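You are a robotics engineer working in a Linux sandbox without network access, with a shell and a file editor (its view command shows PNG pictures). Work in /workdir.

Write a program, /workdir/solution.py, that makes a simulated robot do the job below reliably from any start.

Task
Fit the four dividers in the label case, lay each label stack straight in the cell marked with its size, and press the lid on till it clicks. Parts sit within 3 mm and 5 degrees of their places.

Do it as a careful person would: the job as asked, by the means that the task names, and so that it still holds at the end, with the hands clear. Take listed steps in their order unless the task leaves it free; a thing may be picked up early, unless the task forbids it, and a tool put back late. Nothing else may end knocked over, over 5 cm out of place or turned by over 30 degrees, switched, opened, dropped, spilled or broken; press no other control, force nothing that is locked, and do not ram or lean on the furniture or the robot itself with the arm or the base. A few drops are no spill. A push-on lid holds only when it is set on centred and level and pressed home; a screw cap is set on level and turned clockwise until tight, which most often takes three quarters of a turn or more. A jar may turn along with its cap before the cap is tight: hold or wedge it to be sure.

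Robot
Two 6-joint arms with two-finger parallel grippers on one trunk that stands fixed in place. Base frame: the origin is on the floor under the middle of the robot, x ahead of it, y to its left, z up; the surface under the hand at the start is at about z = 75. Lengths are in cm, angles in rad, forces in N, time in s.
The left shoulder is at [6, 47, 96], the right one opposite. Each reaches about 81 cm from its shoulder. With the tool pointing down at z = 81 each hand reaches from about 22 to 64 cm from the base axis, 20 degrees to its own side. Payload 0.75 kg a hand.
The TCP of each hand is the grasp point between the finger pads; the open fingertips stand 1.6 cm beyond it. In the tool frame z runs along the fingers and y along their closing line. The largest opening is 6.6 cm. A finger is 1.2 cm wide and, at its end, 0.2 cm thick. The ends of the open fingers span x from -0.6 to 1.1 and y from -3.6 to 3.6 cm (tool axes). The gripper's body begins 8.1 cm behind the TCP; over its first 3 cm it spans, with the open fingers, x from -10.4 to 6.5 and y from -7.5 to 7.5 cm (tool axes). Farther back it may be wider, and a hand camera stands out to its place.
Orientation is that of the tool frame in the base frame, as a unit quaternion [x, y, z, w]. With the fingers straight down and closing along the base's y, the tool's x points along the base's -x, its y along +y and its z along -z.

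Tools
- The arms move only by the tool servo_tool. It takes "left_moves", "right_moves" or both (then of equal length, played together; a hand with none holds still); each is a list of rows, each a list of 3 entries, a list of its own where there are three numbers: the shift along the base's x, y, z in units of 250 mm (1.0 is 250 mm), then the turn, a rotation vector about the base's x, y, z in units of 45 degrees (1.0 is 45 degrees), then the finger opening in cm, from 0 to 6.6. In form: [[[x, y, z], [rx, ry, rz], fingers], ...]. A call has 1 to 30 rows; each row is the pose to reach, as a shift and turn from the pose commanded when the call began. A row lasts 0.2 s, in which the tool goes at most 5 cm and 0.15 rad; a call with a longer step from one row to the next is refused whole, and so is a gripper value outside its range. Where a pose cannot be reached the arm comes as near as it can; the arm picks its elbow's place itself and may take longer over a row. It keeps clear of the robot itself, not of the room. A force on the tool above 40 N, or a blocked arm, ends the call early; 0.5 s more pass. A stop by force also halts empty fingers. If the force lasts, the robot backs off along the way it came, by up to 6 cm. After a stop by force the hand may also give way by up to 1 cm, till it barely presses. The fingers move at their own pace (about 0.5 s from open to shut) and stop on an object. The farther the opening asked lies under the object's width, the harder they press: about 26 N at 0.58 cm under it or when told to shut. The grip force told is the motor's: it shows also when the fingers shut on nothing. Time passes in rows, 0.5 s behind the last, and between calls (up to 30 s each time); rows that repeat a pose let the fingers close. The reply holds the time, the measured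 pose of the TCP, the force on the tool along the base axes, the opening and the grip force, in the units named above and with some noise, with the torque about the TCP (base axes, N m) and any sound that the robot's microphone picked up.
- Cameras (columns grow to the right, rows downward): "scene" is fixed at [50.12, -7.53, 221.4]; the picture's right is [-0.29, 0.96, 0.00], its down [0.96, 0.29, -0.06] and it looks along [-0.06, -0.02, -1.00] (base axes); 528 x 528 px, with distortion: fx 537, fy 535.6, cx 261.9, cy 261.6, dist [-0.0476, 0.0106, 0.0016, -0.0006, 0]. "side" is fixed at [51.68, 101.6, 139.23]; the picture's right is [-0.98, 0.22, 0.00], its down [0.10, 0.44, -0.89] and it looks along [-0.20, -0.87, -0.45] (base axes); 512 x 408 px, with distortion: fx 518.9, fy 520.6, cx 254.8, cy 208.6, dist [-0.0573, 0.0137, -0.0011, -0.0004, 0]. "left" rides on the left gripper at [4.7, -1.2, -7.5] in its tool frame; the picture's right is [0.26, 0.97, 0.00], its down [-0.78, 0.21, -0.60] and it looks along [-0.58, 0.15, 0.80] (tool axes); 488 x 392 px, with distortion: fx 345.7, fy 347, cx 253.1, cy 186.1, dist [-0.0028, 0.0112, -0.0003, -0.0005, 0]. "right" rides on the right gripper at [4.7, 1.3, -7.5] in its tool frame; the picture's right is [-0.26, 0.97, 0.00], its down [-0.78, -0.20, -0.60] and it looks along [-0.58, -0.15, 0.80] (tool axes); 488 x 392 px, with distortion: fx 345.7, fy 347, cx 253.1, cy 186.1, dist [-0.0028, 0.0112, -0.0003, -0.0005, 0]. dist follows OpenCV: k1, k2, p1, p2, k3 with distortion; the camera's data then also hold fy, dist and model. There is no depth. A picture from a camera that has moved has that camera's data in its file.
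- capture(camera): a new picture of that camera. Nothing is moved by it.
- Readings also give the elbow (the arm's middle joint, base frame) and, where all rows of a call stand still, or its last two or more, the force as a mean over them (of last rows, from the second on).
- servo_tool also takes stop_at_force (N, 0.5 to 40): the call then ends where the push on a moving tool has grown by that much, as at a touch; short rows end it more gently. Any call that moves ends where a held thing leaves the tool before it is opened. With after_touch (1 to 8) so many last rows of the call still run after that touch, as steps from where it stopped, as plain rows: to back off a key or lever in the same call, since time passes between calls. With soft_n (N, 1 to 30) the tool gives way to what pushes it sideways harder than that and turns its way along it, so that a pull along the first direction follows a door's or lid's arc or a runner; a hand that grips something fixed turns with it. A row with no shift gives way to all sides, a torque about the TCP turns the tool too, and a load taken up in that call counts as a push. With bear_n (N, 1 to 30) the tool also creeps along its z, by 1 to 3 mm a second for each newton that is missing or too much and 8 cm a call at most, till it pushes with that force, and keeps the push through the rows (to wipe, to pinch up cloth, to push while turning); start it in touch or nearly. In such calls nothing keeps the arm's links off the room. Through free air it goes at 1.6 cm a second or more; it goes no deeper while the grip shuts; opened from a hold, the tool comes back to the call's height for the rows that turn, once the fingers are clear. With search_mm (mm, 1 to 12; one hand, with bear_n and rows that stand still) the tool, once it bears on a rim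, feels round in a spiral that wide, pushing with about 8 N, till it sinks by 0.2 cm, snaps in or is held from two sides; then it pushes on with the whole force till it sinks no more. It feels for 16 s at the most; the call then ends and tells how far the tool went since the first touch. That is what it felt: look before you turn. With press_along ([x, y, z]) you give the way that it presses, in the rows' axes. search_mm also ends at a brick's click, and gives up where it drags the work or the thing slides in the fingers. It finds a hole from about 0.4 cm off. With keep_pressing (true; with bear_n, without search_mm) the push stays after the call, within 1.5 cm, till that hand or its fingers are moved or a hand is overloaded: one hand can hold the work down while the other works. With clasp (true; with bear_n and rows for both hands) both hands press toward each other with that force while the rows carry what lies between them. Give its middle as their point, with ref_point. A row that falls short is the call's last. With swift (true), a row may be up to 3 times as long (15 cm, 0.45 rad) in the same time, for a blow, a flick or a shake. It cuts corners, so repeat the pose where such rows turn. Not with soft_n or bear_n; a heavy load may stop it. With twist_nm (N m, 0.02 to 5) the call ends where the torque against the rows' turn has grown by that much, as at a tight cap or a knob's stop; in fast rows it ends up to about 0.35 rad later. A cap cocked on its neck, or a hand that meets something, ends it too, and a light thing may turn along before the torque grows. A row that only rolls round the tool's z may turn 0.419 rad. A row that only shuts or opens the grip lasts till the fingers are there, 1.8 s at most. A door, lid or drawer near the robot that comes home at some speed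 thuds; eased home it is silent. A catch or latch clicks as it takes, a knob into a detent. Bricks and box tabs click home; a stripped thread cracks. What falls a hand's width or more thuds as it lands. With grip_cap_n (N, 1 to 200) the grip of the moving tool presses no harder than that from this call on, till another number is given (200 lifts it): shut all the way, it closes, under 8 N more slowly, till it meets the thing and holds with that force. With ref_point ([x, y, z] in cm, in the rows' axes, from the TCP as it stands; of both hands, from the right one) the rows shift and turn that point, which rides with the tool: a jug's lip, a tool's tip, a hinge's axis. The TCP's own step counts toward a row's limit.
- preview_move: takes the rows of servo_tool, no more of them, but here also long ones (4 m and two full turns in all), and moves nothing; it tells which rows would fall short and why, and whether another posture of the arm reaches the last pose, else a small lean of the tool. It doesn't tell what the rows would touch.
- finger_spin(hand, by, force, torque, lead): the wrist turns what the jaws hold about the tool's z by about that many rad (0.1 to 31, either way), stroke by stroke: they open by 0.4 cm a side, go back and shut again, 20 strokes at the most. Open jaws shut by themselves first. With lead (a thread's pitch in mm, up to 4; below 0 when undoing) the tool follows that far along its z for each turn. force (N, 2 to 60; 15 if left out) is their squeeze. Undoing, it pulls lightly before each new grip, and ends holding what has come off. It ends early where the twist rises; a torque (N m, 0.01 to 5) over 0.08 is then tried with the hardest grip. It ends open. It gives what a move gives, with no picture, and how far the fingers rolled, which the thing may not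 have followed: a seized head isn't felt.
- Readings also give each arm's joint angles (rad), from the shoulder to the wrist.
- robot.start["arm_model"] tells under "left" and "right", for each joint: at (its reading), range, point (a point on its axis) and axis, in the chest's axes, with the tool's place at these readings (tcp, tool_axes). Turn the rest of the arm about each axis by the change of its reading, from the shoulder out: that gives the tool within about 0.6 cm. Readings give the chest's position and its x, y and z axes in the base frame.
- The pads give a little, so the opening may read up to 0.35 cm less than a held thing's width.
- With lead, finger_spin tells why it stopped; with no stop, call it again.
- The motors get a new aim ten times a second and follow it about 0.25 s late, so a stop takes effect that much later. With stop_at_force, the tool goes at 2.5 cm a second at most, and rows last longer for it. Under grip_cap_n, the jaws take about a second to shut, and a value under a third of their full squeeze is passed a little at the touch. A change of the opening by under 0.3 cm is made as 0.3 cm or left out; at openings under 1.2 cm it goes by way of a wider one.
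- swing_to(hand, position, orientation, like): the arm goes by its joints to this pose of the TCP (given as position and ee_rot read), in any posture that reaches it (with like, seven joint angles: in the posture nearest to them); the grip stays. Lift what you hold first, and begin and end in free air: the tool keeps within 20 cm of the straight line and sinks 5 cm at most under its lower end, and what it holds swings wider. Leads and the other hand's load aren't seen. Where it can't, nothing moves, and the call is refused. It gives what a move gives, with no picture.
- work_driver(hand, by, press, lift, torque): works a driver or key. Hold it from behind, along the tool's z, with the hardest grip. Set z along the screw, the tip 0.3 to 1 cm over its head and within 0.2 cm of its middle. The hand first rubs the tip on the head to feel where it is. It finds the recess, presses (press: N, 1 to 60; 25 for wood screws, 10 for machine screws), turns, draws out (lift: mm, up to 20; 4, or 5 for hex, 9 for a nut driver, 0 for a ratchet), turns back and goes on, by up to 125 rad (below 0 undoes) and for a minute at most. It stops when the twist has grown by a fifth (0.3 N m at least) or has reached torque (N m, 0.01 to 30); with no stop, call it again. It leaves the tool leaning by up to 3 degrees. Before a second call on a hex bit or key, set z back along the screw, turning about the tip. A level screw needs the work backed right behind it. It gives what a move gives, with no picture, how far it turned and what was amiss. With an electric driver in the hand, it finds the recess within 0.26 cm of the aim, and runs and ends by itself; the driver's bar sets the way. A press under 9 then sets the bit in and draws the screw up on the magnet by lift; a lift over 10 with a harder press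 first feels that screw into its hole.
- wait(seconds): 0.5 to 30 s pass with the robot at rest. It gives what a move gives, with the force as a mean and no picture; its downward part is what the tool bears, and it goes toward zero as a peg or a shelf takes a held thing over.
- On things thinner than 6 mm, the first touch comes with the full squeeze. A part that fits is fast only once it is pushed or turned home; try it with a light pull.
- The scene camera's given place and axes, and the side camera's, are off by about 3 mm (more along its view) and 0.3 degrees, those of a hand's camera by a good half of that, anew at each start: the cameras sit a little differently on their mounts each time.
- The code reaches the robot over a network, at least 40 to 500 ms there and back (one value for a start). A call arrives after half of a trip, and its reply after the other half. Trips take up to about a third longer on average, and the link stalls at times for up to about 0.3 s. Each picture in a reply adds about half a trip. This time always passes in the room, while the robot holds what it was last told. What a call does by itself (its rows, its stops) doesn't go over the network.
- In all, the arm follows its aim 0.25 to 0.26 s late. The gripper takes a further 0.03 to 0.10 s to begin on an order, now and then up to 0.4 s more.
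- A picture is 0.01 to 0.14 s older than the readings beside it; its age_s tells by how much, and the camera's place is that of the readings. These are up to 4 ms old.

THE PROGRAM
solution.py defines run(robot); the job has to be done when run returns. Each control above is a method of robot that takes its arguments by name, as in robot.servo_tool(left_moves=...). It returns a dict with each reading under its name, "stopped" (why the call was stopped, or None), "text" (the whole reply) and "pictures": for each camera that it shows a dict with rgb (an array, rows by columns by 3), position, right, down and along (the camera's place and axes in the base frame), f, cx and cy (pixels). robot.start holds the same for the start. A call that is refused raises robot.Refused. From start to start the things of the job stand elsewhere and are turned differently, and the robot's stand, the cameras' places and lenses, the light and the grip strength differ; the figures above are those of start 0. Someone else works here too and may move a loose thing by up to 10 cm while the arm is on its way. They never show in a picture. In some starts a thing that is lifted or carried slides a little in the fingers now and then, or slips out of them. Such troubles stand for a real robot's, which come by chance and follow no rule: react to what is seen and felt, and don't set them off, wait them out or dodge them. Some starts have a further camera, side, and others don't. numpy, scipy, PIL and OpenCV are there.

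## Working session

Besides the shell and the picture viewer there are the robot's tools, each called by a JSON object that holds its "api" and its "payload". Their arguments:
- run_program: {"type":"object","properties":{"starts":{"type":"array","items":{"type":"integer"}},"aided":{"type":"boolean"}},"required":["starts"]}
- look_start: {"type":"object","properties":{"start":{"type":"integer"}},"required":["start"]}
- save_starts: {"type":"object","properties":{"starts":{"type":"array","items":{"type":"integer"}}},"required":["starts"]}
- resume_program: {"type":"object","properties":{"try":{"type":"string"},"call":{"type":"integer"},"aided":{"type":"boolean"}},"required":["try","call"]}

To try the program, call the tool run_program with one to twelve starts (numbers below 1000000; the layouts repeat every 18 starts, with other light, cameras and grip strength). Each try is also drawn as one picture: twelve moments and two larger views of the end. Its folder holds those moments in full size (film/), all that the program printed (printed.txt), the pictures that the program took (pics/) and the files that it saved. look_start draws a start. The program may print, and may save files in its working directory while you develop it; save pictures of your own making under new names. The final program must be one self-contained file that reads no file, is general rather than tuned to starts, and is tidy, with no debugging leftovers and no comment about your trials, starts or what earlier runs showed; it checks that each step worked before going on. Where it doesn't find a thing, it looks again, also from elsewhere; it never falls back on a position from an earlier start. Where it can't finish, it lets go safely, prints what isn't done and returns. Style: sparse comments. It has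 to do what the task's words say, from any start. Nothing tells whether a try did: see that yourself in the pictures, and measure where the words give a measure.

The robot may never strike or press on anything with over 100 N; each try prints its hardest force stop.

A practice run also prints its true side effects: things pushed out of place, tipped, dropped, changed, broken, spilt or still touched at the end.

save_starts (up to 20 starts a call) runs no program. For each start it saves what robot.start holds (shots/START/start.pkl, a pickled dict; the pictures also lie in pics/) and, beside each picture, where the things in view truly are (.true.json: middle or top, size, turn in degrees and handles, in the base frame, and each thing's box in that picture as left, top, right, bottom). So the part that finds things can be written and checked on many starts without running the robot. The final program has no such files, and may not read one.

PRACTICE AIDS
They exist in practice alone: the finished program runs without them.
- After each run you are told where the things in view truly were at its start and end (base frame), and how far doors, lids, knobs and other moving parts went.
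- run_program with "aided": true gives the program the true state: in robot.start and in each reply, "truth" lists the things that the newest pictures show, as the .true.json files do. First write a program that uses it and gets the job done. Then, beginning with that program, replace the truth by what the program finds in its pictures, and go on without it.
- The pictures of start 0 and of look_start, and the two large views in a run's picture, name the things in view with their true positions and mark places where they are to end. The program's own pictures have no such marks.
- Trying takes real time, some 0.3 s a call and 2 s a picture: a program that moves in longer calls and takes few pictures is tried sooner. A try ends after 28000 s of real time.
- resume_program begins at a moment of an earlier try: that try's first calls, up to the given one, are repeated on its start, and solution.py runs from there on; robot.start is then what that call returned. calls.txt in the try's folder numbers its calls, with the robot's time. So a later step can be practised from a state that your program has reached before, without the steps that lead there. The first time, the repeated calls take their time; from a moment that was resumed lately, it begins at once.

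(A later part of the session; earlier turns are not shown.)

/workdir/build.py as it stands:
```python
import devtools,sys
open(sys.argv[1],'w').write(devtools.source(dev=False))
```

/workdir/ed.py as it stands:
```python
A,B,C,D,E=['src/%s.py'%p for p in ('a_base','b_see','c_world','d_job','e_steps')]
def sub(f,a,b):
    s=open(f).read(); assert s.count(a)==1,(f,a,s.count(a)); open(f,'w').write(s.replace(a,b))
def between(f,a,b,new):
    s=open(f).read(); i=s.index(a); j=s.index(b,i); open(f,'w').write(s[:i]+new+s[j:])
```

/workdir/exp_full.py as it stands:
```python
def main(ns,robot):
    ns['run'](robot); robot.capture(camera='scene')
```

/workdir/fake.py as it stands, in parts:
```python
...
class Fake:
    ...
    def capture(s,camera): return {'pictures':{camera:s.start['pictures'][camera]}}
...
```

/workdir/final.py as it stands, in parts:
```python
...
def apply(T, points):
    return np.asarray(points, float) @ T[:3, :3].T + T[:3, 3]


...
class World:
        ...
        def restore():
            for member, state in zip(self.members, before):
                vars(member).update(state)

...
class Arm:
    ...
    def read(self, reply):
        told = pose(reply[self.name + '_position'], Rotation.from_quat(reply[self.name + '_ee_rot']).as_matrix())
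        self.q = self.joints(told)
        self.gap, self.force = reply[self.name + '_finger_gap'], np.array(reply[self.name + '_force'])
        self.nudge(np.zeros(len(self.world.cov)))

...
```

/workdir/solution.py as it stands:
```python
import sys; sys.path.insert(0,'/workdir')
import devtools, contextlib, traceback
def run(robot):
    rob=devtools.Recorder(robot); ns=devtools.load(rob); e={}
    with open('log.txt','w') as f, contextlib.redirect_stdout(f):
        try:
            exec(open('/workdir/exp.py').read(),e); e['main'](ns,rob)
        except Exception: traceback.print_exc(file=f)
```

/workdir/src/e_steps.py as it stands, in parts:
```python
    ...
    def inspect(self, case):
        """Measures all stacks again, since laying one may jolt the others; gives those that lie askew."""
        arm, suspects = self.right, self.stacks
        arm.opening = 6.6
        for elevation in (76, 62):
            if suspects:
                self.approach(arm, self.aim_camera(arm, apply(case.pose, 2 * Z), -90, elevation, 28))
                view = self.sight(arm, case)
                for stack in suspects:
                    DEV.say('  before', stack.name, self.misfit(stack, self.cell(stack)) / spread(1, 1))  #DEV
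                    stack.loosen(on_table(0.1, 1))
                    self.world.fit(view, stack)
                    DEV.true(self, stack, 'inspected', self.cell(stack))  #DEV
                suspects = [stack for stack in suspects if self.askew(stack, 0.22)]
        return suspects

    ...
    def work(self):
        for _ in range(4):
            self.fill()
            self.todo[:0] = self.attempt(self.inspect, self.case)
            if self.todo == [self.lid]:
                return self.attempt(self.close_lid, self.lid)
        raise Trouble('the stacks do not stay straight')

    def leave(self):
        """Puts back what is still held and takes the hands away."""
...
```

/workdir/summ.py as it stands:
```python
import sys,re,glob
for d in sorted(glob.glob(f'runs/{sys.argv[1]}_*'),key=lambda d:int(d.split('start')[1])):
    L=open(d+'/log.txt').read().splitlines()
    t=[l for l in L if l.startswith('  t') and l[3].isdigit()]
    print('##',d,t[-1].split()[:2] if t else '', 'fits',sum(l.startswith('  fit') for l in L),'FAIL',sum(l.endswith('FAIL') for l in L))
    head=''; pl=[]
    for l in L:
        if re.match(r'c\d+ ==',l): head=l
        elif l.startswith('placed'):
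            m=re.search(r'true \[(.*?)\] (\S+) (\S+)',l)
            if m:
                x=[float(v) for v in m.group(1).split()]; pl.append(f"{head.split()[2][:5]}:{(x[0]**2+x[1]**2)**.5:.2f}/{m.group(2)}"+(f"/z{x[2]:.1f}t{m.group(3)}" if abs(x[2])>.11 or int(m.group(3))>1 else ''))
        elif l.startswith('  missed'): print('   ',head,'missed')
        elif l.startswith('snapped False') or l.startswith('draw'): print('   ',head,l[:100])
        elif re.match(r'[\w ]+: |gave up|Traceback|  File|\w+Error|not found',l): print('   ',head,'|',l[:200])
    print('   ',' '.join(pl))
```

```bash
cd /workdir && export OMP_NUM_THREADS=1; python summ.py 035 | cut -c1-230; for d in runs/035_*; do echo "## $d"; awk '/== case/{n++} n>=2' $d/log.txt | awk '/== lid/{exit} {print}' | grep -E "before|inspected|fit|==" | cut -c1-150 | head -60; done
```

```text
## runs/035_start3018 ['t620', 'c453'] fits 147 FAIL 0
    XL:0.10/0 S:0.09/-1 5XL:0.22/0 6XL:0.09/0 XXXL:0.01/-1 L:0.11/0 M:0.10/-1 4XL:0.13/-1 XXL:0.10/0 lid:0.00/0
## runs/035_start3035 ['t1086', 'c574'] fits 184 FAIL 2
    c15 == long divider 0 missed
    c106 == short divider 0 missed
    c196 == XL 0 | XL: it lies askew
    c477 == XXL 0 | XXL: it lies askew
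    XL:0.15/0 XL:0.08/-1 S:0.20/0 5XL:0.11/1 6XL:0.10/1 XXXL:0.13/0 L:0.15/0 M:0.21/1 4XL:0.12/1 XXL:0.22/1 XXL:0.00/0 lid:0.00/1
## runs/035_start3038 ['t715', 'c509'] fits 168 FAIL 1
    c15 == long divider 0 draw -3.0
    XL:0.14/0 S:0.14/1 5XL:0.22/1 6XL:0.14/0 XXXL:0.00/0 L:0.22/0 M:0.10/0 4XL:0.11/0 XXL:0.00/-1 lid:0.00/0
## runs/035_start3046 ['t804', 'c544'] fits 181 FAIL 13
    c15 == long divider 0 draw -1.0
    c15 == long divider 0 | long divider: the case is not where it was
    c367 == L 0 | L: it lies askew
    XL:0.08/0 S:0.03/0 5XL:0.09/0 6XL:0.07/0 XXXL:0.08/0 L:0.35/0 L:0.07/0 M:0.07/0 4XL:0.11/0 XXL:0.00/0 lid:0.00/0
## runs/035_start3048 ['t642', 'c423'] fits 156 FAIL 5
    c266 == XXXL 0 | XXXL: the XXXL is not where it was
    XL:0.03/0 S:0.03/0 5XL:0.10/0 6XL:0.07/-1 XXXL:0.09/0 L:0.08/-1 M:0.04/0 4XL:0.15/0 XXL:0.14/0 lid:0.00/0
## runs/035_start4009 ['t718', 'c479'] fits 173 FAIL 6
    c224 == 5XL 0 | 5XL: it lies askew
    c268 == 6XL 0 | 6XL: the 6XL is not where it was
    XL:0.05/0 S:0.12/2 5XL:0.31/1 5XL:0.12/0 6XL:0.12/1 XXXL:0.17/0 L:0.12/-1 M:0.18/0 4XL:0.05/0 XXL:0.14/0 lid:0.00/0
## runs/035_start3018
c422 == case 0
  fit131 r case n241 share 1.00 1.00 rms 0.20 sur 1 hue 1.00 
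  before L [-0.06  0.05 -0.    0.   -0.   -0.23]
  fit132 r L n46 share 1.00 1.00 rms 0.14 sur 0 hue 1.00 
  inspected [-0.05  0.06 -0.   -0.    0.   -0.03] true [-0.11  0.01  0.  ] 0 0
  before M [-0.11 -0.01 -0.    0.   -0.   -0.37]
  fit133 r M n46 share 1.00 1.00 rms 0.13 sur 0 hue 1.00 
  inspected [-0.11  0.   -0.   -0.    0.   -0.26] true [-0.1   0.01  0.  ] -1 0
  before S [-0.06  0.02  0.   -0.   -0.   -0.42]
  fit134 r S n46 share 1.00 1.00 rms 0.20 sur 0 hue 1.00 
  inspected [-0.05  0.03  0.    0.01 -0.   -0.25] true [0.01 0.01 0.  ] -1 0
  before XXXL [ 0.02 -0.03  0.    0.    0.   -0.08]
  fit135 r XXXL n46 share 1.00 1.00 rms 0.15 sur 0 hue 1.00 
  inspected [ 0.02 -0.02 -0.    0.    0.   -0.17] true [-0.01 -0.    0.  ] 0 0
  before XXL [ 0.1  -0.02 -0.    0.   -0.   -0.17]
  fit136 r XXL n46 share 1.00 1.00 rms 0.26 sur 0 hue 1.00 
  inspected [ 0.08 -0.01 -0.    0.01 -0.   -0.09] true [ 0.1 -0.   0. ] 0 0
  before XL [ 0.05  0.04 -0.    0.    0.   -0.04]
  fit137 r XL n46 share 1.00 1.00 rms 0.24 sur 0 hue 1.00 
  inspected [ 0.05  0.02  0.    0.01  0.   -0.08] true [0.11 0.1  0.  ] 0 0
  before 6XL [-0.02  0.01  0.   -0.    0.    0.13]
  fit138 r 6XL n46 share 1.00 1.00 rms 0.24 sur 0 hue 1.00 
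  inspected [-0.02  0.03  0.   -0.    0.    0.28] true [-0.11  0.09  0.  ] 0 0
  before 5XL [-0.1   0.03 -0.    0.   -0.    0.47]
  fit139 r 5XL n46 share 1.00 1.00 rms 0.18 sur 0 hue 1.00 
  inspected [-0.1   0.02 -0.01  0.   -0.01  0.47] true [-0.1   0.09  0.  ] 0 0
  before 4XL [-0.06  0.02 -0.   -0.   -0.   -0.31]
  fit140 r 4XL n46 share 1.00 1.00 rms 0.11 sur 0 hue 1.00 
  inspected [-0.06  0.02 -0.    0.    0.   -0.35] true [-0.09  0.09  0.  ] -1 0
## runs/035_start3035
c541 == case 0
  fit165 r case n213 share 1.00 1.00 rms 0.15 sur 1 hue 1.00 
  before L [-0.16 -0.03  0.    0.   -0.   -0.56]
  fit166 r L n46 share 1.00 1.00 rms 0.14 sur 0 hue 1.00 
  inspected [-0.18 -0.02  0.    0.   -0.   -0.54] true [-0.09  0.01  0.  ] 0 0
  before M [ 0.03  0.1  -0.   -0.   -0.    0.11]
  fit167 r M n30 share 1.00 1.00 rms 0.11 sur 0 hue 1.00 
  inspected [ 0.02  0.1  -0.    0.   -0.    0.14] true [0.05 0.11 0.  ] 1 0
  before S [-0.09  0.08  0.    0.   -0.   -0.1 ]
  fit168 r S n31 share 1.00 1.00 rms 0.20 sur 0 hue 1.00 
  inspected [-0.09  0.08  0.    0.01 -0.   -0.1 ] true [-0.1   0.06  0.  ] 0 0
  before XXXL [-0.01  0.04 -0.    0.   -0.   -0.35]
  fit169 r XXXL n46 share 1.00 1.00 rms 0.08 sur 0 hue 1.00 
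  inspected [-0.03  0.04 -0.    0.   -0.   -0.18] true [0.05 0.03 0.  ] 0 0
  before XXL [-0.06 -0.01  0.    0.    0.   -0.01]
  fit170 r XXL n46 share 1.00 1.00 rms 0.30 sur 0 hue 1.00 
  inspected [-0.06 -0.    0.01  0.01  0.   -0.07] true [0. 0. 0.] 0 0
  before XL [ 0.01  0.03  0.    0.    0.   -0.21]
  fit171 r XL n46 share 1.00 1.00 rms 0.25 sur 0 hue 1.00 
  inspected [-0.01  0.01  0.    0.01  0.   -0.25] true [-0.05 -0.03  0.  ] 0 0
  before 6XL [ 0.04  0.05  0.   -0.    0.    0.22]
  fit172 r 6XL n46 share 1.00 1.00 rms 0.15 sur 0 hue 1.00 
  inspected [ 0.03  0.06  0.01 -0.    0.    0.29] true [ 0.1  -0.06  0.  ] 1 0
  before 5XL [-0.02  0.08 -0.   -0.   -0.    0.18]
  fit173 r 5XL n46 share 1.00 1.00 rms 0.15 sur 0 hue 1.00 
  inspected [-0.03  0.07  0.    0.    0.    0.17] true [0.04 0.01 0.  ] 1 0
  before 4XL [-0.05 -0.    0.   -0.    0.    0.15]
  fit174 r 4XL n46 share 1.00 1.00 rms 0.18 sur 0 hue 1.00 
  inspected [-0.05 -0.03  0.01  0.01  0.    0.07] true [ 0.   -0.12  0.  ] 1 0
## runs/035_start3038
c472 == case 0
  fit149 r case n228 share 1.00 1.00 rms 0.21 sur 1 hue 1.00 
  before L [ 0.1  -0.07 -0.    0.    0.   -0.51]
  fit150 r L n46 share 1.00 1.00 rms 0.13 sur 0 hue 1.00 
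  inspected [ 0.09 -0.08 -0.    0.   -0.   -0.4 ] true [-0.01 -0.09  0.  ] -1 0
  before M [-0.13  0.   -0.   -0.   -0.    0.01]
  fit151 r M n44 share 1.00 1.00 rms 0.14 sur 0 hue 1.00 
  inspected [-0.14  0.   -0.    0.   -0.    0.02] true [-0.2   0.01  0.  ] 0 0
  before S [-0.05  0.04  0.    0.    0.    0.35]
  fit152 r S n46 share 1.00 1.00 rms 0.16 sur 0 hue 1.00 
  inspected [-0.04  0.03  0.    0.01  0.    0.29] true [0.01 0.01 0.  ] 0 0
  before XXXL [ 0.01  0.06  0.    0.    0.   -0.28]
  fit153 r XXXL n46 share 1.00 1.00 rms 0.12 sur 0 hue 1.00 
  inspected [-0.    0.05  0.    0.    0.   -0.24] true [-0.1  0.1  0. ] 0 0
  before XXL [ 0.03 -0.06 -0.    0.   -0.   -0.41]
  fit154 r XXL n46 share 1.00 1.00 rms 0.14 sur 0 hue 1.00 
  inspected [ 0.03 -0.06  0.    0.01 -0.   -0.32] true [0. 0. 0.] -1 0
  before XL [-0.12 -0.11  0.    0.   -0.    0.06]
  fit155 r XL n46 share 1.00 1.00 rms 0.28 sur 0 hue 1.00 
  inspected [-0.13 -0.13  0.    0.01 -0.   -0.07] true [-0.1 -0.1  0. ] 0 0
  before 6XL [ 0.02 -0.05  0.01 -0.    0.   -0.1 ]
  fit156 r 6XL n46 share 1.00 1.00 rms 0.20 sur 0 hue 1.00 
  inspected [ 0.02 -0.05  0.01 -0.    0.    0.01] true [-0.11 -0.01  0.  ] 0 0
  before 5XL [-0.14  0.01 -0.    0.   -0.    0.06]
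  fit157 r 5XL n46 share 1.00 1.00 rms 0.16 sur 0 hue 1.00 
  inspected [-0.15 -0.02 -0.01  0.01 -0.01  0.57] true [-0.2  -0.01  0.  ] 0 0
  before 4XL [ 0.09 -0.02 -0.   -0.   -0.   -0.02]
  fit158 r 4XL n46 share 1.00 1.00 rms 0.19 sur 0 hue 1.00 
  inspected [ 0.08 -0.05 -0.    0.01  0.   -0.05] true [ 0.11 -0.01  0.  ] 0 0
## runs/035_start3046
c512 == case 0
  fit162 r case n229 share 1.00 1.00 rms 0.23 sur 1 hue 1.00 
  before L [ 0.03  0.07  0.   -0.01  0.   -0.28]
  fit163 r L n46 share 1.00 1.00 rms 0.12 sur 0 hue 1.00 
  inspected [ 0.02  0.09  0.   -0.01  0.   -0.09] true [0.07 0.01 0.  ] 0 0
  before M [ 0.03 -0.05 -0.   -0.    0.   -0.23]
  fit164 r M n46 share 1.00 1.00 rms 0.13 sur 0 hue 1.00 
  inspected [ 0.01 -0.03 -0.    0.    0.   -0.37] true [ 0.03 -0.06  0.  ] 0 0
  before S [-0.04 -0.04  0.01  0.    0.    0.19]
  fit165 r S n46 share 1.00 1.00 rms 0.24 sur 0 hue 1.00 
  inspected [-0.04 -0.05  0.01  0.01 -0.   -0.08] true [-0.01 -0.03  0.  ] 0 0
  before XXXL [ 0.07  0.08 -0.    0.    0.   -0.22]
  fit166 r XXXL n46 share 1.00 1.00 rms 0.10 sur 0 hue 1.00 
  inspected [ 0.02  0.1  -0.    0.   -0.   -0.27] true [0.03 0.07 0.  ] 0 0
  before XXL [ 0.02  0.06  0.   -0.    0.   -0.56]
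  fit167 r XXL n46 share 1.00 1.00 rms 0.37 sur 0 hue 1.00 
  inspected [ 0.02  0.06  0.    0.    0.   -0.55] true [0. 0. 0.] 0 0
  before XL [-0.04 -0.04  0.   -0.    0.   -0.16]
  fit168 r XL n46 share 0.96 0.92 rms 0.36 sur 0 hue 1.00 
  inspected [-0.07 -0.06  0.01  0.01  0.   -0.2 ] true [-0.13 -0.08  0.  ] 0 0
  before 6XL [ 0.01 -0.1   0.01 -0.01  0.   -0.26]
  fit169 r 6XL n46 share 1.00 1.00 rms 0.22 sur 0 hue 1.00 
  inspected [-0.04 -0.08  0.01 -0.01  0.   -0.36] true [ 0.03 -0.16  0.  ] 0 0
  before 5XL [ 0.05  0.04  0.   -0.    0.   -0.24]
  fit170 r 5XL n46 share 1.00 1.00 rms 0.21 sur 0 hue 1.00 
  inspected [ 0.02  0.05  0.    0.    0.   -0.35] true [ 0.08 -0.03  0.  ] 0 0
  before 4XL [ 0.03 -0.01  0.    0.    0.    0.02]
  fit171 r 4XL n46 share 1.00 1.00 rms 0.28 sur 0 hue 1.00 
  inspected [ 0.02 -0.02  0.01  0.01  0.01  0.02] true [ 0.04 -0.1   0.  ] 0 0
## runs/035_start3048
c392 == case 0
  fit139 r case n208 share 1.00 1.00 rms 0.26 sur 2 hue 1.00 
  before L [-0.03 -0.02  0.    0.   -0.   -0.49]
  fit140 r L n46 share 1.00 1.00 rms 0.18 sur 0 hue 1.00 
  inspected [-0.03 -0.02  0.    0.    0.   -0.72] true [-0.06 -0.06  0.  ] -1 0
  before M [ 0.04  0.02 -0.    0.   -0.    0.25]
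  fit141 r M n21 share 1.00 1.00 rms 0.09 sur 0 hue 1.00 
  inspected [ 0.04  0.02 -0.    0.   -0.    0.3 ] true [ 0.02 -0.04  0.  ] 0 0
  before S [-0.03 -0.02  0.01  0.01 -0.    0.17]
  fit142 r S n32 share 1.00 1.00 rms 0.26 sur 0 hue 1.00 
  inspected [-0.04 -0.03  0.01  0.02 -0.    0.24] true [-0.11 -0.04  0.  ] 0 0
  before XXXL [ 0.04  0.07 -0.01  0.   -0.    0.51]
  fit143 r XXXL n46 share 1.00 1.00 rms 0.16 sur 0 hue 1.00 
  inspected [ 0.04  0.07 -0.    0.   -0.    0.59] true [0.02 0.09 0.  ] 0 0
  before XXL [-0.03 -0.06  0.    0.    0.    0.11]
  fit144 r XXL n46 share 1.00 1.00 rms 0.28 sur 0 hue 1.00 
  inspected [-0.03 -0.08  0.01  0.01  0.    0.19] true [-0.09 -0.11  0.  ] 0 0
  before XL [-0.06  0.01  0.    0.01 -0.    0.37]
  fit145 r XL n46 share 1.00 1.00 rms 0.31 sur 0 hue 1.00 
  inspected [-0.04 -0.02  0.01  0.02  0.    0.41] true [-0.13  0.01  0.  ] 0 0
  before 6XL [ 0.06 -0.06  0.01  0.    0.   -0.41]
  fit146 r 6XL n46 share 1.00 1.00 rms 0.52 sur 0 hue 1.00 
  inspected [ 0.05 -0.08  0.01  0.    0.01 -0.48] true [ 0.02 -0.07  0.  ] 0 0
  before 5XL [ 0.07 -0.04  0.   -0.    0.    0.15]
  fit147 r 5XL n46 share 1.00 1.00 rms 0.20 sur 0 hue 1.00 
  inspected [ 0.06 -0.05  0.    0.01  0.    0.07] true [-0.01 -0.06  0.  ] 0 0
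  before 4XL [-0.04  0.03  0.    0.01  0.    0.04]
  fit148 r 4XL n46 share 1.00 1.00 rms 0.36 sur 0 hue 1.00 
  inspected [-0.05  0.02  0.01  0.02  0.01 -0.04] true [-0.14  0.05  0.  ] 0 0
## runs/035_start4009
c448 == case 0
  fit155 r case n222 share 1.00 1.00 rms 0.18 sur 1 hue 1.00 
  before L [-0.03  0.   -0.    0.   -0.   -0.96]
  fit156 r L n46 share 1.00 1.00 rms 0.17 sur 0 hue 1.00 
  inspected [-0.08  0.01 -0.    0.    0.   -0.92] true [-0.01  0.05  0.  ] -1 0
  before M [-0.17  0.06 -0.    0.   -0.   -0.36]
  fit157 r M n46 share 1.00 1.00 rms 0.14 sur 0 hue 1.00 
  inspected [-0.17  0.07 -0.    0.   -0.   -0.1 ] true [-0.16  0.09  0.  ] 0 0
  before S [-0.15  0.09  0.01  0.    0.    1.08]
  fit158 r S n46 share 1.00 1.00 rms 0.17 sur 0 hue 1.00 
  inspected [-0.17  0.07  0.01  0.01  0.    1.06] true [-0.12  0.15  0.  ] 1 0
  before XXXL [ 0.12  0.01 -0.    0.   -0.   -0.14]
  fit159 r XXXL n46 share 1.00 1.00 rms 0.22 sur 1 hue 1.00 
  inspected [ 0.03  0.03 -0.01  0.   -0.01 -0.2 ] true [0.04 0.05 0.  ] 0 0
  before XXL [ 0.11  0.11 -0.   -0.   -0.   -0.14]
  fit160 r XXL n46 share 1.00 1.00 rms 0.14 sur 0 hue 1.00 
  inspected [ 0.08  0.1   0.    0.   -0.   -0.24] true [0.09 0.11 0.  ] 0 0
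  before XL [ 0.04 -0.    0.01  0.01  0.    0.2 ]
  fit161 r XL n46 share 1.00 1.00 rms 0.20 sur 0 hue 1.00 
  inspected [ 0.02 -0.01  0.01  0.02 -0.    0.08] true [0.04 0.07 0.  ] 0 0
  before 6XL [ 0.07  0.06  0.01 -0.    0.    0.15]
  fit162 r 6XL n46 share 1.00 1.00 rms 0.12 sur 1 hue 1.00 
  inspected [-0.04  0.09  0.01 -0.   -0.   -0.04] true [-0.02  0.13  0.  ] 0 0
  before 5XL [-0.03 -0.03 -0.    0.    0.   -0.01]
  fit163 r 5XL n46 share 1.00 1.00 rms 0.14 sur 0 hue 1.00 
  inspected [-0.1  -0.02 -0.    0.01 -0.01 -0.16] true [-0.05 -0.02  0.  ] 0 0
  before 4XL [ 0.04 -0.07  0.01  0.01  0.    0.11]
  fit164 r 4XL n46 share 1.00 1.00 rms 0.16 sur 0 hue 1.00 
  inspected [ 0.02 -0.07  0.01  0.02  0.    0.21] true [ 0.01 -0.05  0.  ] 0 0
```

```bash
cd /workdir && python - <<'E'
import cv2,numpy as np
ps=['035_start3018/fits/131','035_start3035/fits/165','035_start3048/fits/139','035_start3046/fits/162']
ims=[cv2.resize(cv2.imread(f'runs/{p}.jpg'),(650,522)) for p in ps]
cv2.imwrite('m1.png',np.vstack([np.hstack(ims[:2]),np.hstack(ims[2:])]))
E
sed -n 36,110p runs/035_start3046/log.txt | cut -c1-160
```

```text
6XL 0.57 [48.5  13.25] 6.0
5XL 0.66 [42.5  12.75] 12.0
4XL 0.6 [48.25 21.25] 12.0
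c15 == long divider 0
draw -1.0
  t50 c16 r n16 [ 44.4 -12.5  84.1] err [-3.6 -1.9 -8.9] [-0.9  0.6 -0.3] F [-0.  0.  1.] g 6.59  
  t50 c16 l n10 [33.8 20.5 90.9] err [-1.9 -0.3 -6.1] [0.  0.7 0.1] F [-4.  2.  1.] g 6.59  
  fit18 r finge n57 share 0.98 0.96 rms 0.24 sur 0 hue 1.00 
  fit19 r case n224 share 0.96 0.93 rms 0.38 sur 2 hue 1.00 
  t51 c18 r n3 [ 44.5 -12.4  81.4] err [-1.6  0.1 -0.7] [-0.2  0.3  0.1] F [1. 0. 3.] g 6.59  
  fit20 r case n229 share 0.99 0.99 rms 0.38 sur 5 hue 1.00 
  pick true-est [-0.02  0.62]
  t53 c20 r n1 [ 44.5 -12.4  80.5] err [-1.8  0.9 -1.1] [ 0.1 -0.1  0.2] F [0. 2. 1.] g 1.4  
  t54 c21 r n2 [ 44.6 -12.5  79.1] err [-0.1  0.1  1. ] [ 0.  -0.  -0.2] F [-3. -2.  1.] g 1.4  
  t56 c22 r n1 [ 44.6 -12.4  79. ] err [0. 0. 0.] [0. 0. 0.] F [-5. -3.  2.] g 0.27  
  t58 c23 r n5 [ 43.3 -12.5  78.9] err [ 1.9 -1.  -0.2] [ 0.   0.2 -0.3] F [ 6.  4. -2.] g 0.27  
  t59 c24 r n1 [ 43.1 -12.4  78.8] err [0. 0. 0.] [0. 0. 0.] F [ 4.  3. -2.] g 1.17  
  t61 c25 r n5 [ 43.  -12.3  81.6] err [-0.8  0.9 -2.3] [-0.2  0.4  0.1] F [ 0.  0. -4.] g 1.17  
  t62 c26 r n3 [ 43.1 -12.3  86.6] err [ 0.6 -0.3 -0.4] [-0.1 -0.4 -0.1] F [-0.  1. -3.] g 6.59  
  fit21 r case n284 share 0.91 0.90 rms 0.33 sur 1 hue 1.00 
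  t71 c29 r n35 [ 50.4 -35.8  88.4] err [0.1 1.9 2.9] [-2.   2.4  0.3] F [ 7.  2. -2.] g 6.59  
  t71 c29 l n1 [34.  20.2 92. ] err [-0.2 -1.4  4.8] [-0.4 -0.5 -0. ] F [ 1. -0. -3.] g 6.59  
  fit22 r long +3 n415 share 0.82 0.50 rms 0.30 sur 4 hue 1.00 
  side true-est [0.07 0.61]
  t76 c31 r n20 [ 51.  -23.5  83.5] err [ 0.5 -0.9  0.2] [-2.2  1.5  0.7] F [1. 1. 3.] g 6.59  
  t76 c31 l n1 [34.  20.4 91.3] err [-0.5  0.9 -2.8] [ 0.4  0.2 -0.1] F [-0. -0.  2.] g 6.59  
  fit23 r long +3 n248 share 0.81 0.78 rms 0.21 sur 2 hue 1.00 
  t78 c33 r n6 [ 50.7 -27.5  79.9] err [-1.2 -1.2 -1.4] [-0.3  0.2 -0.3] F [ 7.  4. -2.] g 6.59  
  pick true-est [0.09 0.6 ]
  t80 c34 r n2 [ 50.8 -27.4  79.3] err [-0.5 -0.4  1.9] [ 0.2  0.  -0. ] F [-5. -2.  1.] g 2.03  
  t81 c35 r n3 [ 51.  -27.3  77.7] err [1.6 0.9 1.4] [ 0.4 -0.5  0.1] F [-2. -1.  1.] g 2.03  
  t82 c36 r n1 [ 51.  -27.3  77.6] err [0. 0. 0.] [0. 0. 0.] F [-1. -1.  5.] g 0.2  
  t84 c37 r n5 [ 50.9 -27.3  80.3] err [-1.7 -0.3 -2.9] [-0.1  0.7  0.1] F [-0.  0. -4.] g 0.2  
  t88 c38 r n17 [ 52.5 -12.3  83.8] err [-0.8 -2.9  1.3] [-3.1  0.9  0.3] F [-5. -4.  0.] g 0.2  
  fit24 r case n317 share 0.06 0.03 rms 0.52 sur 7 hue 0.58 FAIL
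  fit25 r case n313 share 0.09 0.08 rms 0.55 sur 6 hue 0.52 FAIL
  fit26 r case n316 share 0.07 0.03 rms 0.38 sur 3 hue 0.54 FAIL
  fit27 r case n311 share 0.10 0.09 rms 0.46 sur 4 hue 0.51 FAIL
  fit28 r case n310 share 0.44 0.16 rms 0.37 sur 10 hue 0.85 FAIL
  fit29 r case n334 share 0.43 0.08 rms 0.31 sur 13 hue 0.86 FAIL
  fit30 r case n303 share 0.37 0.10 rms 0.37 sur 8 hue 0.84 FAIL
  fit31 r case n296 share 0.37 0.18 rms 0.44 sur 6 hue 0.81 FAIL
long divider: the case is not where it was
  (trouble at call 39 )
c39 == long divider 1
  t93 c40 l n12 [  3.3  22.1 100.4] err [ 1.7 -1.4  6.2] [-0.9 -0.4 -0.4] F [-0. -5.  1.] g 6.59  
  t98 c41 r n23 [  3.9 -21.9 100.7] err [6.9 3.  9.8] [ 1.2 -0.2 -0. ] F [-1.  4.  1.] g 0.2  
case 0.78 [ 48.25 -10.75] -3.0
rack 0.72 [ 50.25 -32.5 ] -1.5
  t104 c43 r n17 [ 49.5 -10.5  82.5] err [ -3.2  -3.3 -11.1] [-0.8  1.  -0.2] F [-6. -3.  1.] g 0.2  
  fit32 r case n299 share 0.94 0.90 rms 0.34 sur 2 hue 1.00 
  held [ 1.29  1.56  5.02  1.11 -8.22  1.69] true [1.17 1.53 3.8 ] 1 8
  t106 c45 r n5 [ 49.8 -10.3  79.9] err [-1.6  0.6 -0.9] [0.2 0.1 0.1] F [2. 0. 2.] g 0.2  
  t107 c46 r n3 [ 50.2 -10.3  79.2] err [2.  1.2 2.5] [ 0.4 -0.7 -0.2] F [-1. -1.  2.] g 0.2  
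  t110 c48 r n1 [ 50.2 -10.3  78.9] err [0.2 0.1 0.3] [-0.1 -0.2 -0.1] F [-5. -3.  3.] g 0.2  
  fit33 r case n226 share 0.98 0.98 rms 0.33 sur 1 hue 0.96 
  rest [ 0.03 -0.15 -0.   -0.69 -0.16 -0.11]
  gauged [ 1.47  0.85  1.41 -0.68 -9.01 -0.16] true [1.32 0.84 0.  ] 0 9
  t112 c50 r n5 [ 50.1 -10.8  79. ] err [ 0.8  1.5 -2.5] [-0.2 -0.  -0.2] F [ 6.  4. -3.] g 0.2  
  t112 c51 r n1 [ 49.9 -10.9  79.3] err [-1.1  0.1 -0.2] [-0.2  0.1  0. ] F [ 6.  5. -2.] g 0.2  
  t114 c52 r n4 [ 49.8 -11.9  79.4] err [-1.3  2.   1.3] [0.2 0.  0.3] F [ 7.  5. -3.] g 0.2  
  fit34 r case n220 share 1.00 0.99 rms 0.33 sur 2 hue 1.00 
  pushed [ 0.13  1.1   1.84  0.08 -9.22  0.51] true [0.   1.05 0.4 ] 0 9
  case went -0.27 0.01
  t116 c54 r n5 [ 50.9 -11.3  80.5] err [-0.7 -0.1  1.6] [ 0.4 -0.2  0.2] F [-7. -5.  1.] g 0.2  
  t117 c55 r n1 [ 50.9 -11.2  80.3] err [-0.3  0.2  0.4] [-0.2 -0.1  0.3] F [-6. -4.  0.] g 0.2  
  t118 c56 r n5 [ 50.8 -12.4  80.2] err [-0.4  0.9 -1.1] [-0.2  0.1  0.1] F [ 7.  6. -3.] g 0.2  
  fit35 r case n236 share 0.99 0.97 rms 0.34 sur 3 hue 1.00 
  pushed [-0.07  0.1   2.58  0.27 -2.15  0.71] true [-0.09  0.13  2.3 ] 1 2
  case went -0.39 0.03
    trim 1 [-0.09] 0.08
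  t123 c60 r n5 [ 50.8 -12.5  79.8] err [-0.5 -0.2  0.4] [0.1 0.1 0.1] F [-6. -4.  1.] g 0.2  
  fit36 r case n236 share 0.97 0.96 rms 0.33 sur 6 hue 1.00 
  level [-0.05 -0.05  2.16  0.11 -0.09  0.35] true [-0.08  0.03  2.2 ] 0 0
    trim 2 [-0.] 0.14
```

View /workdir/m1.png

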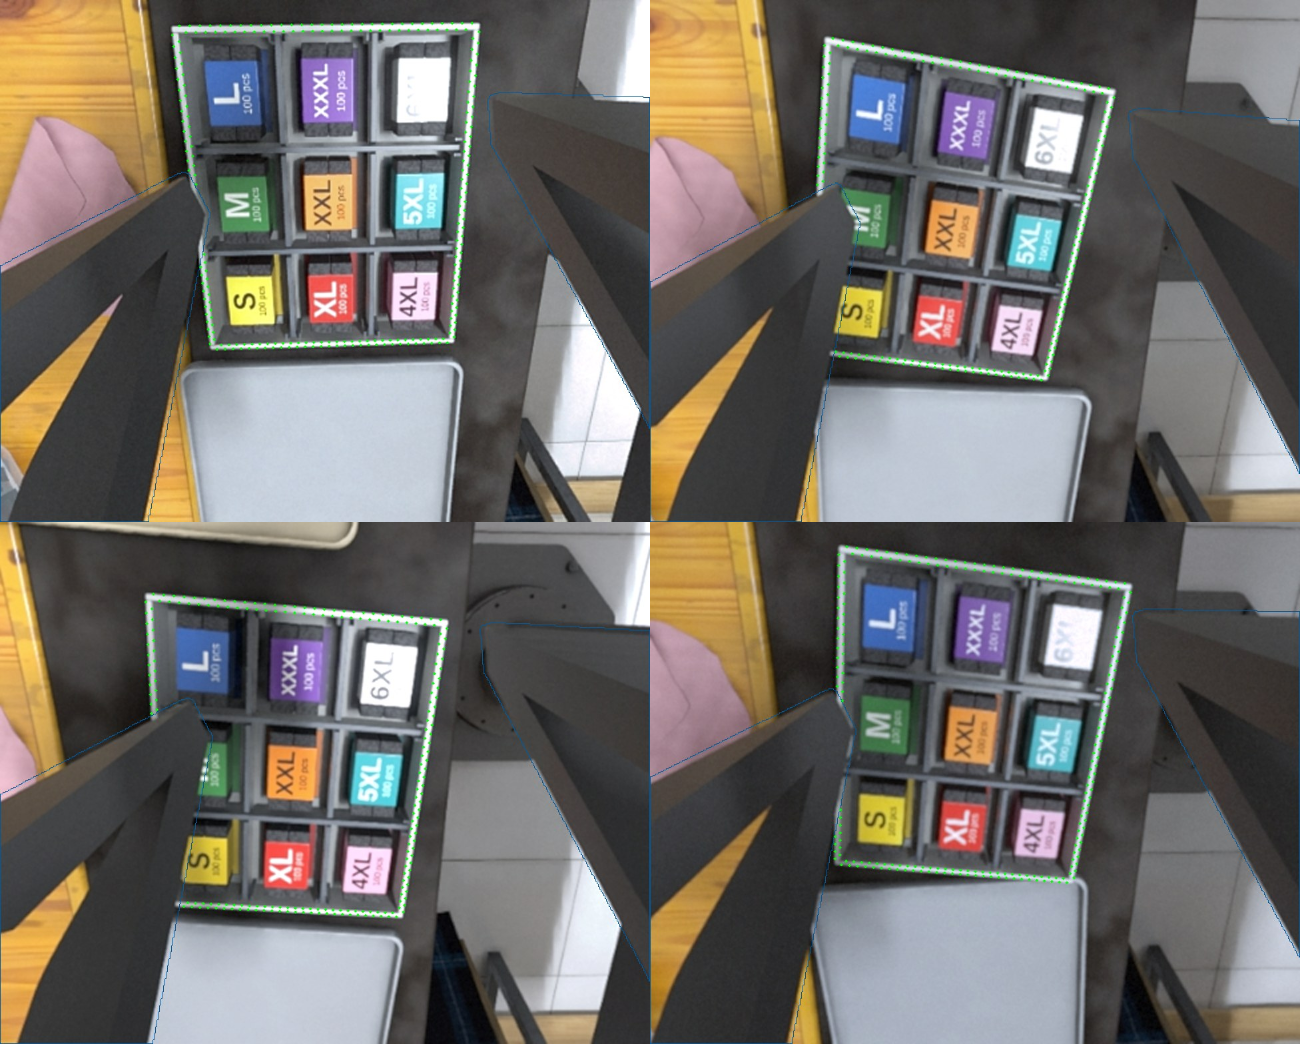

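```bash
cd /workdir && python - <<'E'
from ed import *
sub(E,"apply(case.pose, 2 * Z), -90, elevation, 28)","apply(case.pose, (2, 0, 2)), -90, elevation, 28)")
E
cat > exp.py <<'E'
def main(ns,robot):
    D=ns['DEV']; job=D.restore('/workdir/runs/035_start4009/job448.pkl')
    for arm in job.arms: arm.robot=robot
    J=ns['Job']; real=J.askew; n=[0]; insp=J.inspect
    def inspect(self,case):
        n[0]+=1; return insp(self,case)
    def askew(self,stack,limit):
        return real(self,stack,limit) or (n[0]==1 and limit>0.2 and stack.name in ('S','M','XXL','6XL'))
    J.askew,J.inspect=askew,inspect
    try: job.work()
    finally: job.leave()
    robot.capture(camera='scene')
E
sed -n 445,451p runs/035_start4009/calls.txt | cut -c1-150
```

```text
445 650.9 s servo_tool
446 652.6 s servo_tool
447 653.8 s servo_tool
448 654.0 s capture
449 661.0 s servo_tool
450 664.1 s servo_tool
451 664.4 s capture
```

{"api": "resume_program", "payload": {"try": "035_start4009", "call": 448, "aided": true}}

```text
start 4009: the program ran to its end; ended at 838 s after 127 calls; force stops 0; side effects: none; picture: runs/036_start4009/film.png
truly, at the start (base frame, cm): label case middle [37.9, -6.8, 76.5], turned -96.0 degrees; long divider middle [37.6, -23.1, 76.4], turned 2.0 degrees; short divider middle [37.7, -26.6, 76.4], turned 2.0 degrees; long divider middle [37.8, -30.1, 76.4], turned 2.0 degrees; short divider middle [37.9, -33.5, 76.4], turned 2.0 degrees; label stack middle [37.2, 11.7, 76.5], turned -85.0 degrees; label stack middle [30.9, 28.0, 76.5], turned -92.0 degrees; label stack middle [43.2, 20.2, 76.5], turned -91.0 degrees; label stack middle [31.1, 11.8, 76.5], turned -96.0 degrees; label stack middle [43.1, 28.3, 76.5], turned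 -82.0 degrees; label stack middle [43.3, 11.9, 76.5], turned -93.0 degrees; label stack middle [37.0, 28.1, 76.5], turned -83.0 degrees; label stack middle [31.0, 19.7, 76.5], turned -84.0 degrees; label stack middle [37.1, 20.0, 76.5], turned -89.0 degrees; case lid middle [38.4, -47.1, 77.0], turned -88.0 degrees; label stack tray middle [37.1, 20.0, 75.6], turned -89.0 degrees
truly, at the end (base frame, cm): label case middle [39.8, -7.0, 76.5], turned -98.0 degrees; long divider middle [42.3, -7.4, 76.4], turned -98.0 degrees; short divider middle [40.2, -4.0, 76.4], turned -8.0 degrees; long divider middle [37.2, -6.7, 76.4], turned -98.0 degrees; short divider middle [39.3, -10.0, 76.4], turned -8.0 degrees; label stack middle [45.6, -1.8, 76.5], turned -99.0 degrees; label stack middle [44.9, -7.8, 76.5], turned -99.0 degrees; label stack middle [43.9, -13.8, 76.5], turned -99.0 degrees; label stack middle [40.7, -1.0, 76.5], turned -98.0 degrees; label stack middle [39.8, -6.9, 76.5], turned -98.0 degrees; label stack middle [39.0, -13.1, 76.5], turned -98.0 degrees; label stack middle [35.6, -0.4, 76.5], turned -98.0 degrees; label stack middle [34.6, -6.3, 76.5], turned -98.0 degrees; label stack middle [33.9, -12.3, 76.5], turned -98.0 degrees; case lid middle [39.8, -7.0, 79.0], turned -98.0 degrees; label stack tray middle [37.1, 20.0, 75.6], turned -89.0 degrees
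```

```bash
cd /workdir; export OMP_NUM_THREADS=1; python summ.py 036 | cut -c1-230; grep -E "==|inspected|placed|FAIL|: " runs/036_start4009/log.txt | cut -c1-120; grep -n "(2, 0, 2)" src/e_steps.py
```

```text
## runs/036_start4009 ['t837', 'c126'] fits 67 FAIL 0
    S:0.10/0 XXL:0.22/0 M:0.05/0 6XL:0.03/0 lid:0.00/0
c0 == case 0
  inspected [-0.06  0.01 -0.    0.   -0.   -0.79] true [-0.01  0.05  0.  ] -1 0
  inspected [-0.18  0.07 -0.    0.   -0.   -0.23] true [-0.16  0.09  0.  ] 0 0
  inspected [-0.18  0.07  0.01  0.01  0.    1.2 ] true [-0.12  0.15  0.  ] 1 0
  inspected [ 0.04  0.03 -0.01  0.   -0.01 -0.17] true [0.04 0.05 0.  ] 0 0
  inspected [ 0.08  0.1  -0.    0.   -0.   -0.04] true [0.09 0.11 0.  ] 0 0
  inspected [ 0.   -0.02  0.01  0.02 -0.    0.13] true [0.04 0.07 0.  ] 0 0
  inspected [-0.04  0.09  0.01 -0.   -0.   -0.06] true [-0.02  0.13  0.  ] 0 0
  inspected [-0.1  -0.02 -0.    0.01 -0.01 -0.06] true [-0.05 -0.02  0.  ] 0 0
  inspected [ 0.03 -0.08  0.01  0.01  0.    0.27] true [ 0.01 -0.05  0.  ] 0 0
  inspected [-0.18  0.06 -0.    0.01 -0.01 -0.11] true [-0.16  0.09  0.  ] 0 0
  inspected [-0.19  0.06  0.01  0.03 -0.    1.11] true [-0.12  0.15  0.  ] 1 0
  inspected [ 0.07  0.09  0.    0.02 -0.    0.  ] true [0.09 0.11 0.  ] 0 0
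  inspected [-0.04  0.07  0.01  0.   -0.    0.  ] true [-0.02  0.13  0.  ] 0 0
c5 == S 0
placed [-0.06 -0.05  0.    0.   -0.   -0.34] true [-0.09 -0.04  0.  ] 0 0
c29 == XXL 0
placed [-0.02  0.12 -0.    0.   -0.    0.02] true [-0.13  0.18  0.  ] 0 0
c47 == M 0
placed [ 0.05 -0.06 -0.    0.   -0.   -0.51] true [-0.05  0.    0.  ] 0 0
c68 == 6XL 0
placed [ 0.01  0.04  0.   -0.    0.   -0.25] true [-0.    0.03  0.  ] 0 0
c90 == case 0
  inspected [-0.05  0.02 -0.    0.   -0.   -0.84] true [-0.11  0.04  0.  ] -1 0
  inspected [ 0.06 -0.05 -0.    0.   -0.   -0.39] true [ 0.06 -0.08  0.  ] -1 0
  inspected [-0.04 -0.04  0.    0.01 -0.   -0.35] true [ 0.   -0.03  0.  ] 0 0
  inspected [ 0.03  0.03 -0.01  0.   -0.01 -0.25] true [0.04 0.05 0.  ] 0 0
  inspected [-0.03  0.13  0.    0.   -0.   -0.04] true [-0.01  0.1   0.  ] 0 0
  inspected [ 0.   -0.01  0.01  0.03  0.   -0.01] true [0.04 0.07 0.  ] 0 0
  inspected [ 0.01  0.05  0.   -0.    0.   -0.15] true [-0.    0.03  0.  ] 0 0
  inspected [-0.1  -0.01 -0.    0.01 -0.02  0.02] true [-0.15 -0.03  0.  ] 0 0
  inspected [ 0.02 -0.07  0.01  0.02  0.    0.2 ] true [ 0.01 -0.05  0.  ] 0 0
c93 == lid 0
placed [-0.14 -0.21  0.06 -0.3   0.24  0.03] true [0. 0. 0.] 0 0
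344:                self.approach(arm, self.aim_camera(arm, apply(case.pose, (2, 0, 2)), -90, elevation, 28))
```

```bash
cd /workdir && cp exp_full.py exp.py && rm -rf src_036 && cp -r src src_036 && python build.py solution.py && cp solution.py final_036.py && python -c "import solution" && wc -l solution.py && grep -nE "DEV|truth|open\(|pickle|/workdir|TODO" solution.py; echo "--- comments"; grep -n "#" solution.py | cut -c1-170; echo "--- unused names"; python - <<'E'
import ast,re
s=open('solution.py').read(); t=ast.parse(s)
names=set()
for n in ast.walk(t):
    if isinstance(n,(ast.FunctionDef,ast.ClassDef)): names.add(n.name)
    elif isinstance(n,ast.Name) and isinstance(n.ctx,ast.Store): names.add(n.id)
    elif isinstance(n,ast.Attribute) and isinstance(n.ctx,ast.Store): names.add(n.attr)
print([n for n in sorted(names) if len(re.findall(r'\b'+n+r'\b',s))<2])
for f in ast.walk(t):
    if isinstance(f,ast.FunctionDef):
        st={n.id for n in ast.walk(f) if isinstance(n,ast.Name) and isinstance(n.ctx,ast.Store)}|{a.arg for a in f.args.args}
        ld={n.id for n in ast.walk(f) if isinstance(n,ast.Name) and isinstance(n.ctx,ast.Load)}
        if st-ld-{'_','self'}: print(f.name,st-ld-{'_','self'})
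print('longest line',max(map(len,s.splitlines())))
E
```

```text
1500 solution.py
--- comments
30:# size: colour of its band and mark, and its cell
44:# ---------------------------------------------------------------- geometry
97:# ---------------------------------------------------------------- shapes
235:# ---------------------------------------------------------------- pictures
237:HUE = np.eye(3) - 1 / 3  # takes the lightness out of a colour, and with it the shadows
411:# ---------------------------------------------------------------- what is where
543:        self.table = Body(self, 'table', local=pose())  # carries the scene camera's error
651:# ---------------------------------------------------------------- arms
658:TRUNK = (83, 83.5, 92, 98), (22, 17.7, 14.7, 0)  # heights, and how far ahead the housing has to stay there
787:# ---------------------------------------------------------------- the job
807:    # ---- moving
906:    # ---- looking
1050:        if len(found) < len(stacks):  # a missing band may be one that glare has made look pale
1066:    # ---- taking and letting go
1074:        thin = thing in self.dividers  # these show only from beside
1144:    # ---- case
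1168:    # ---- dividers
1287:    # ---- stacks
1349:        inward = -Y * cell[1, 3] * (cell[1, 3] * arm.side > 0)  # over its own row, an arm sees little of the case
1394:    # ---- lid
1430:        self.ease(arm)  # fingers that open under load would jolt the case
1433:    # ---- the whole job
1457:        self.cramped = self.case.pose[0, 3] < NEAR  # then the short dividers push the case away from the trunk
--- unused names
['run']
longest line 137
```

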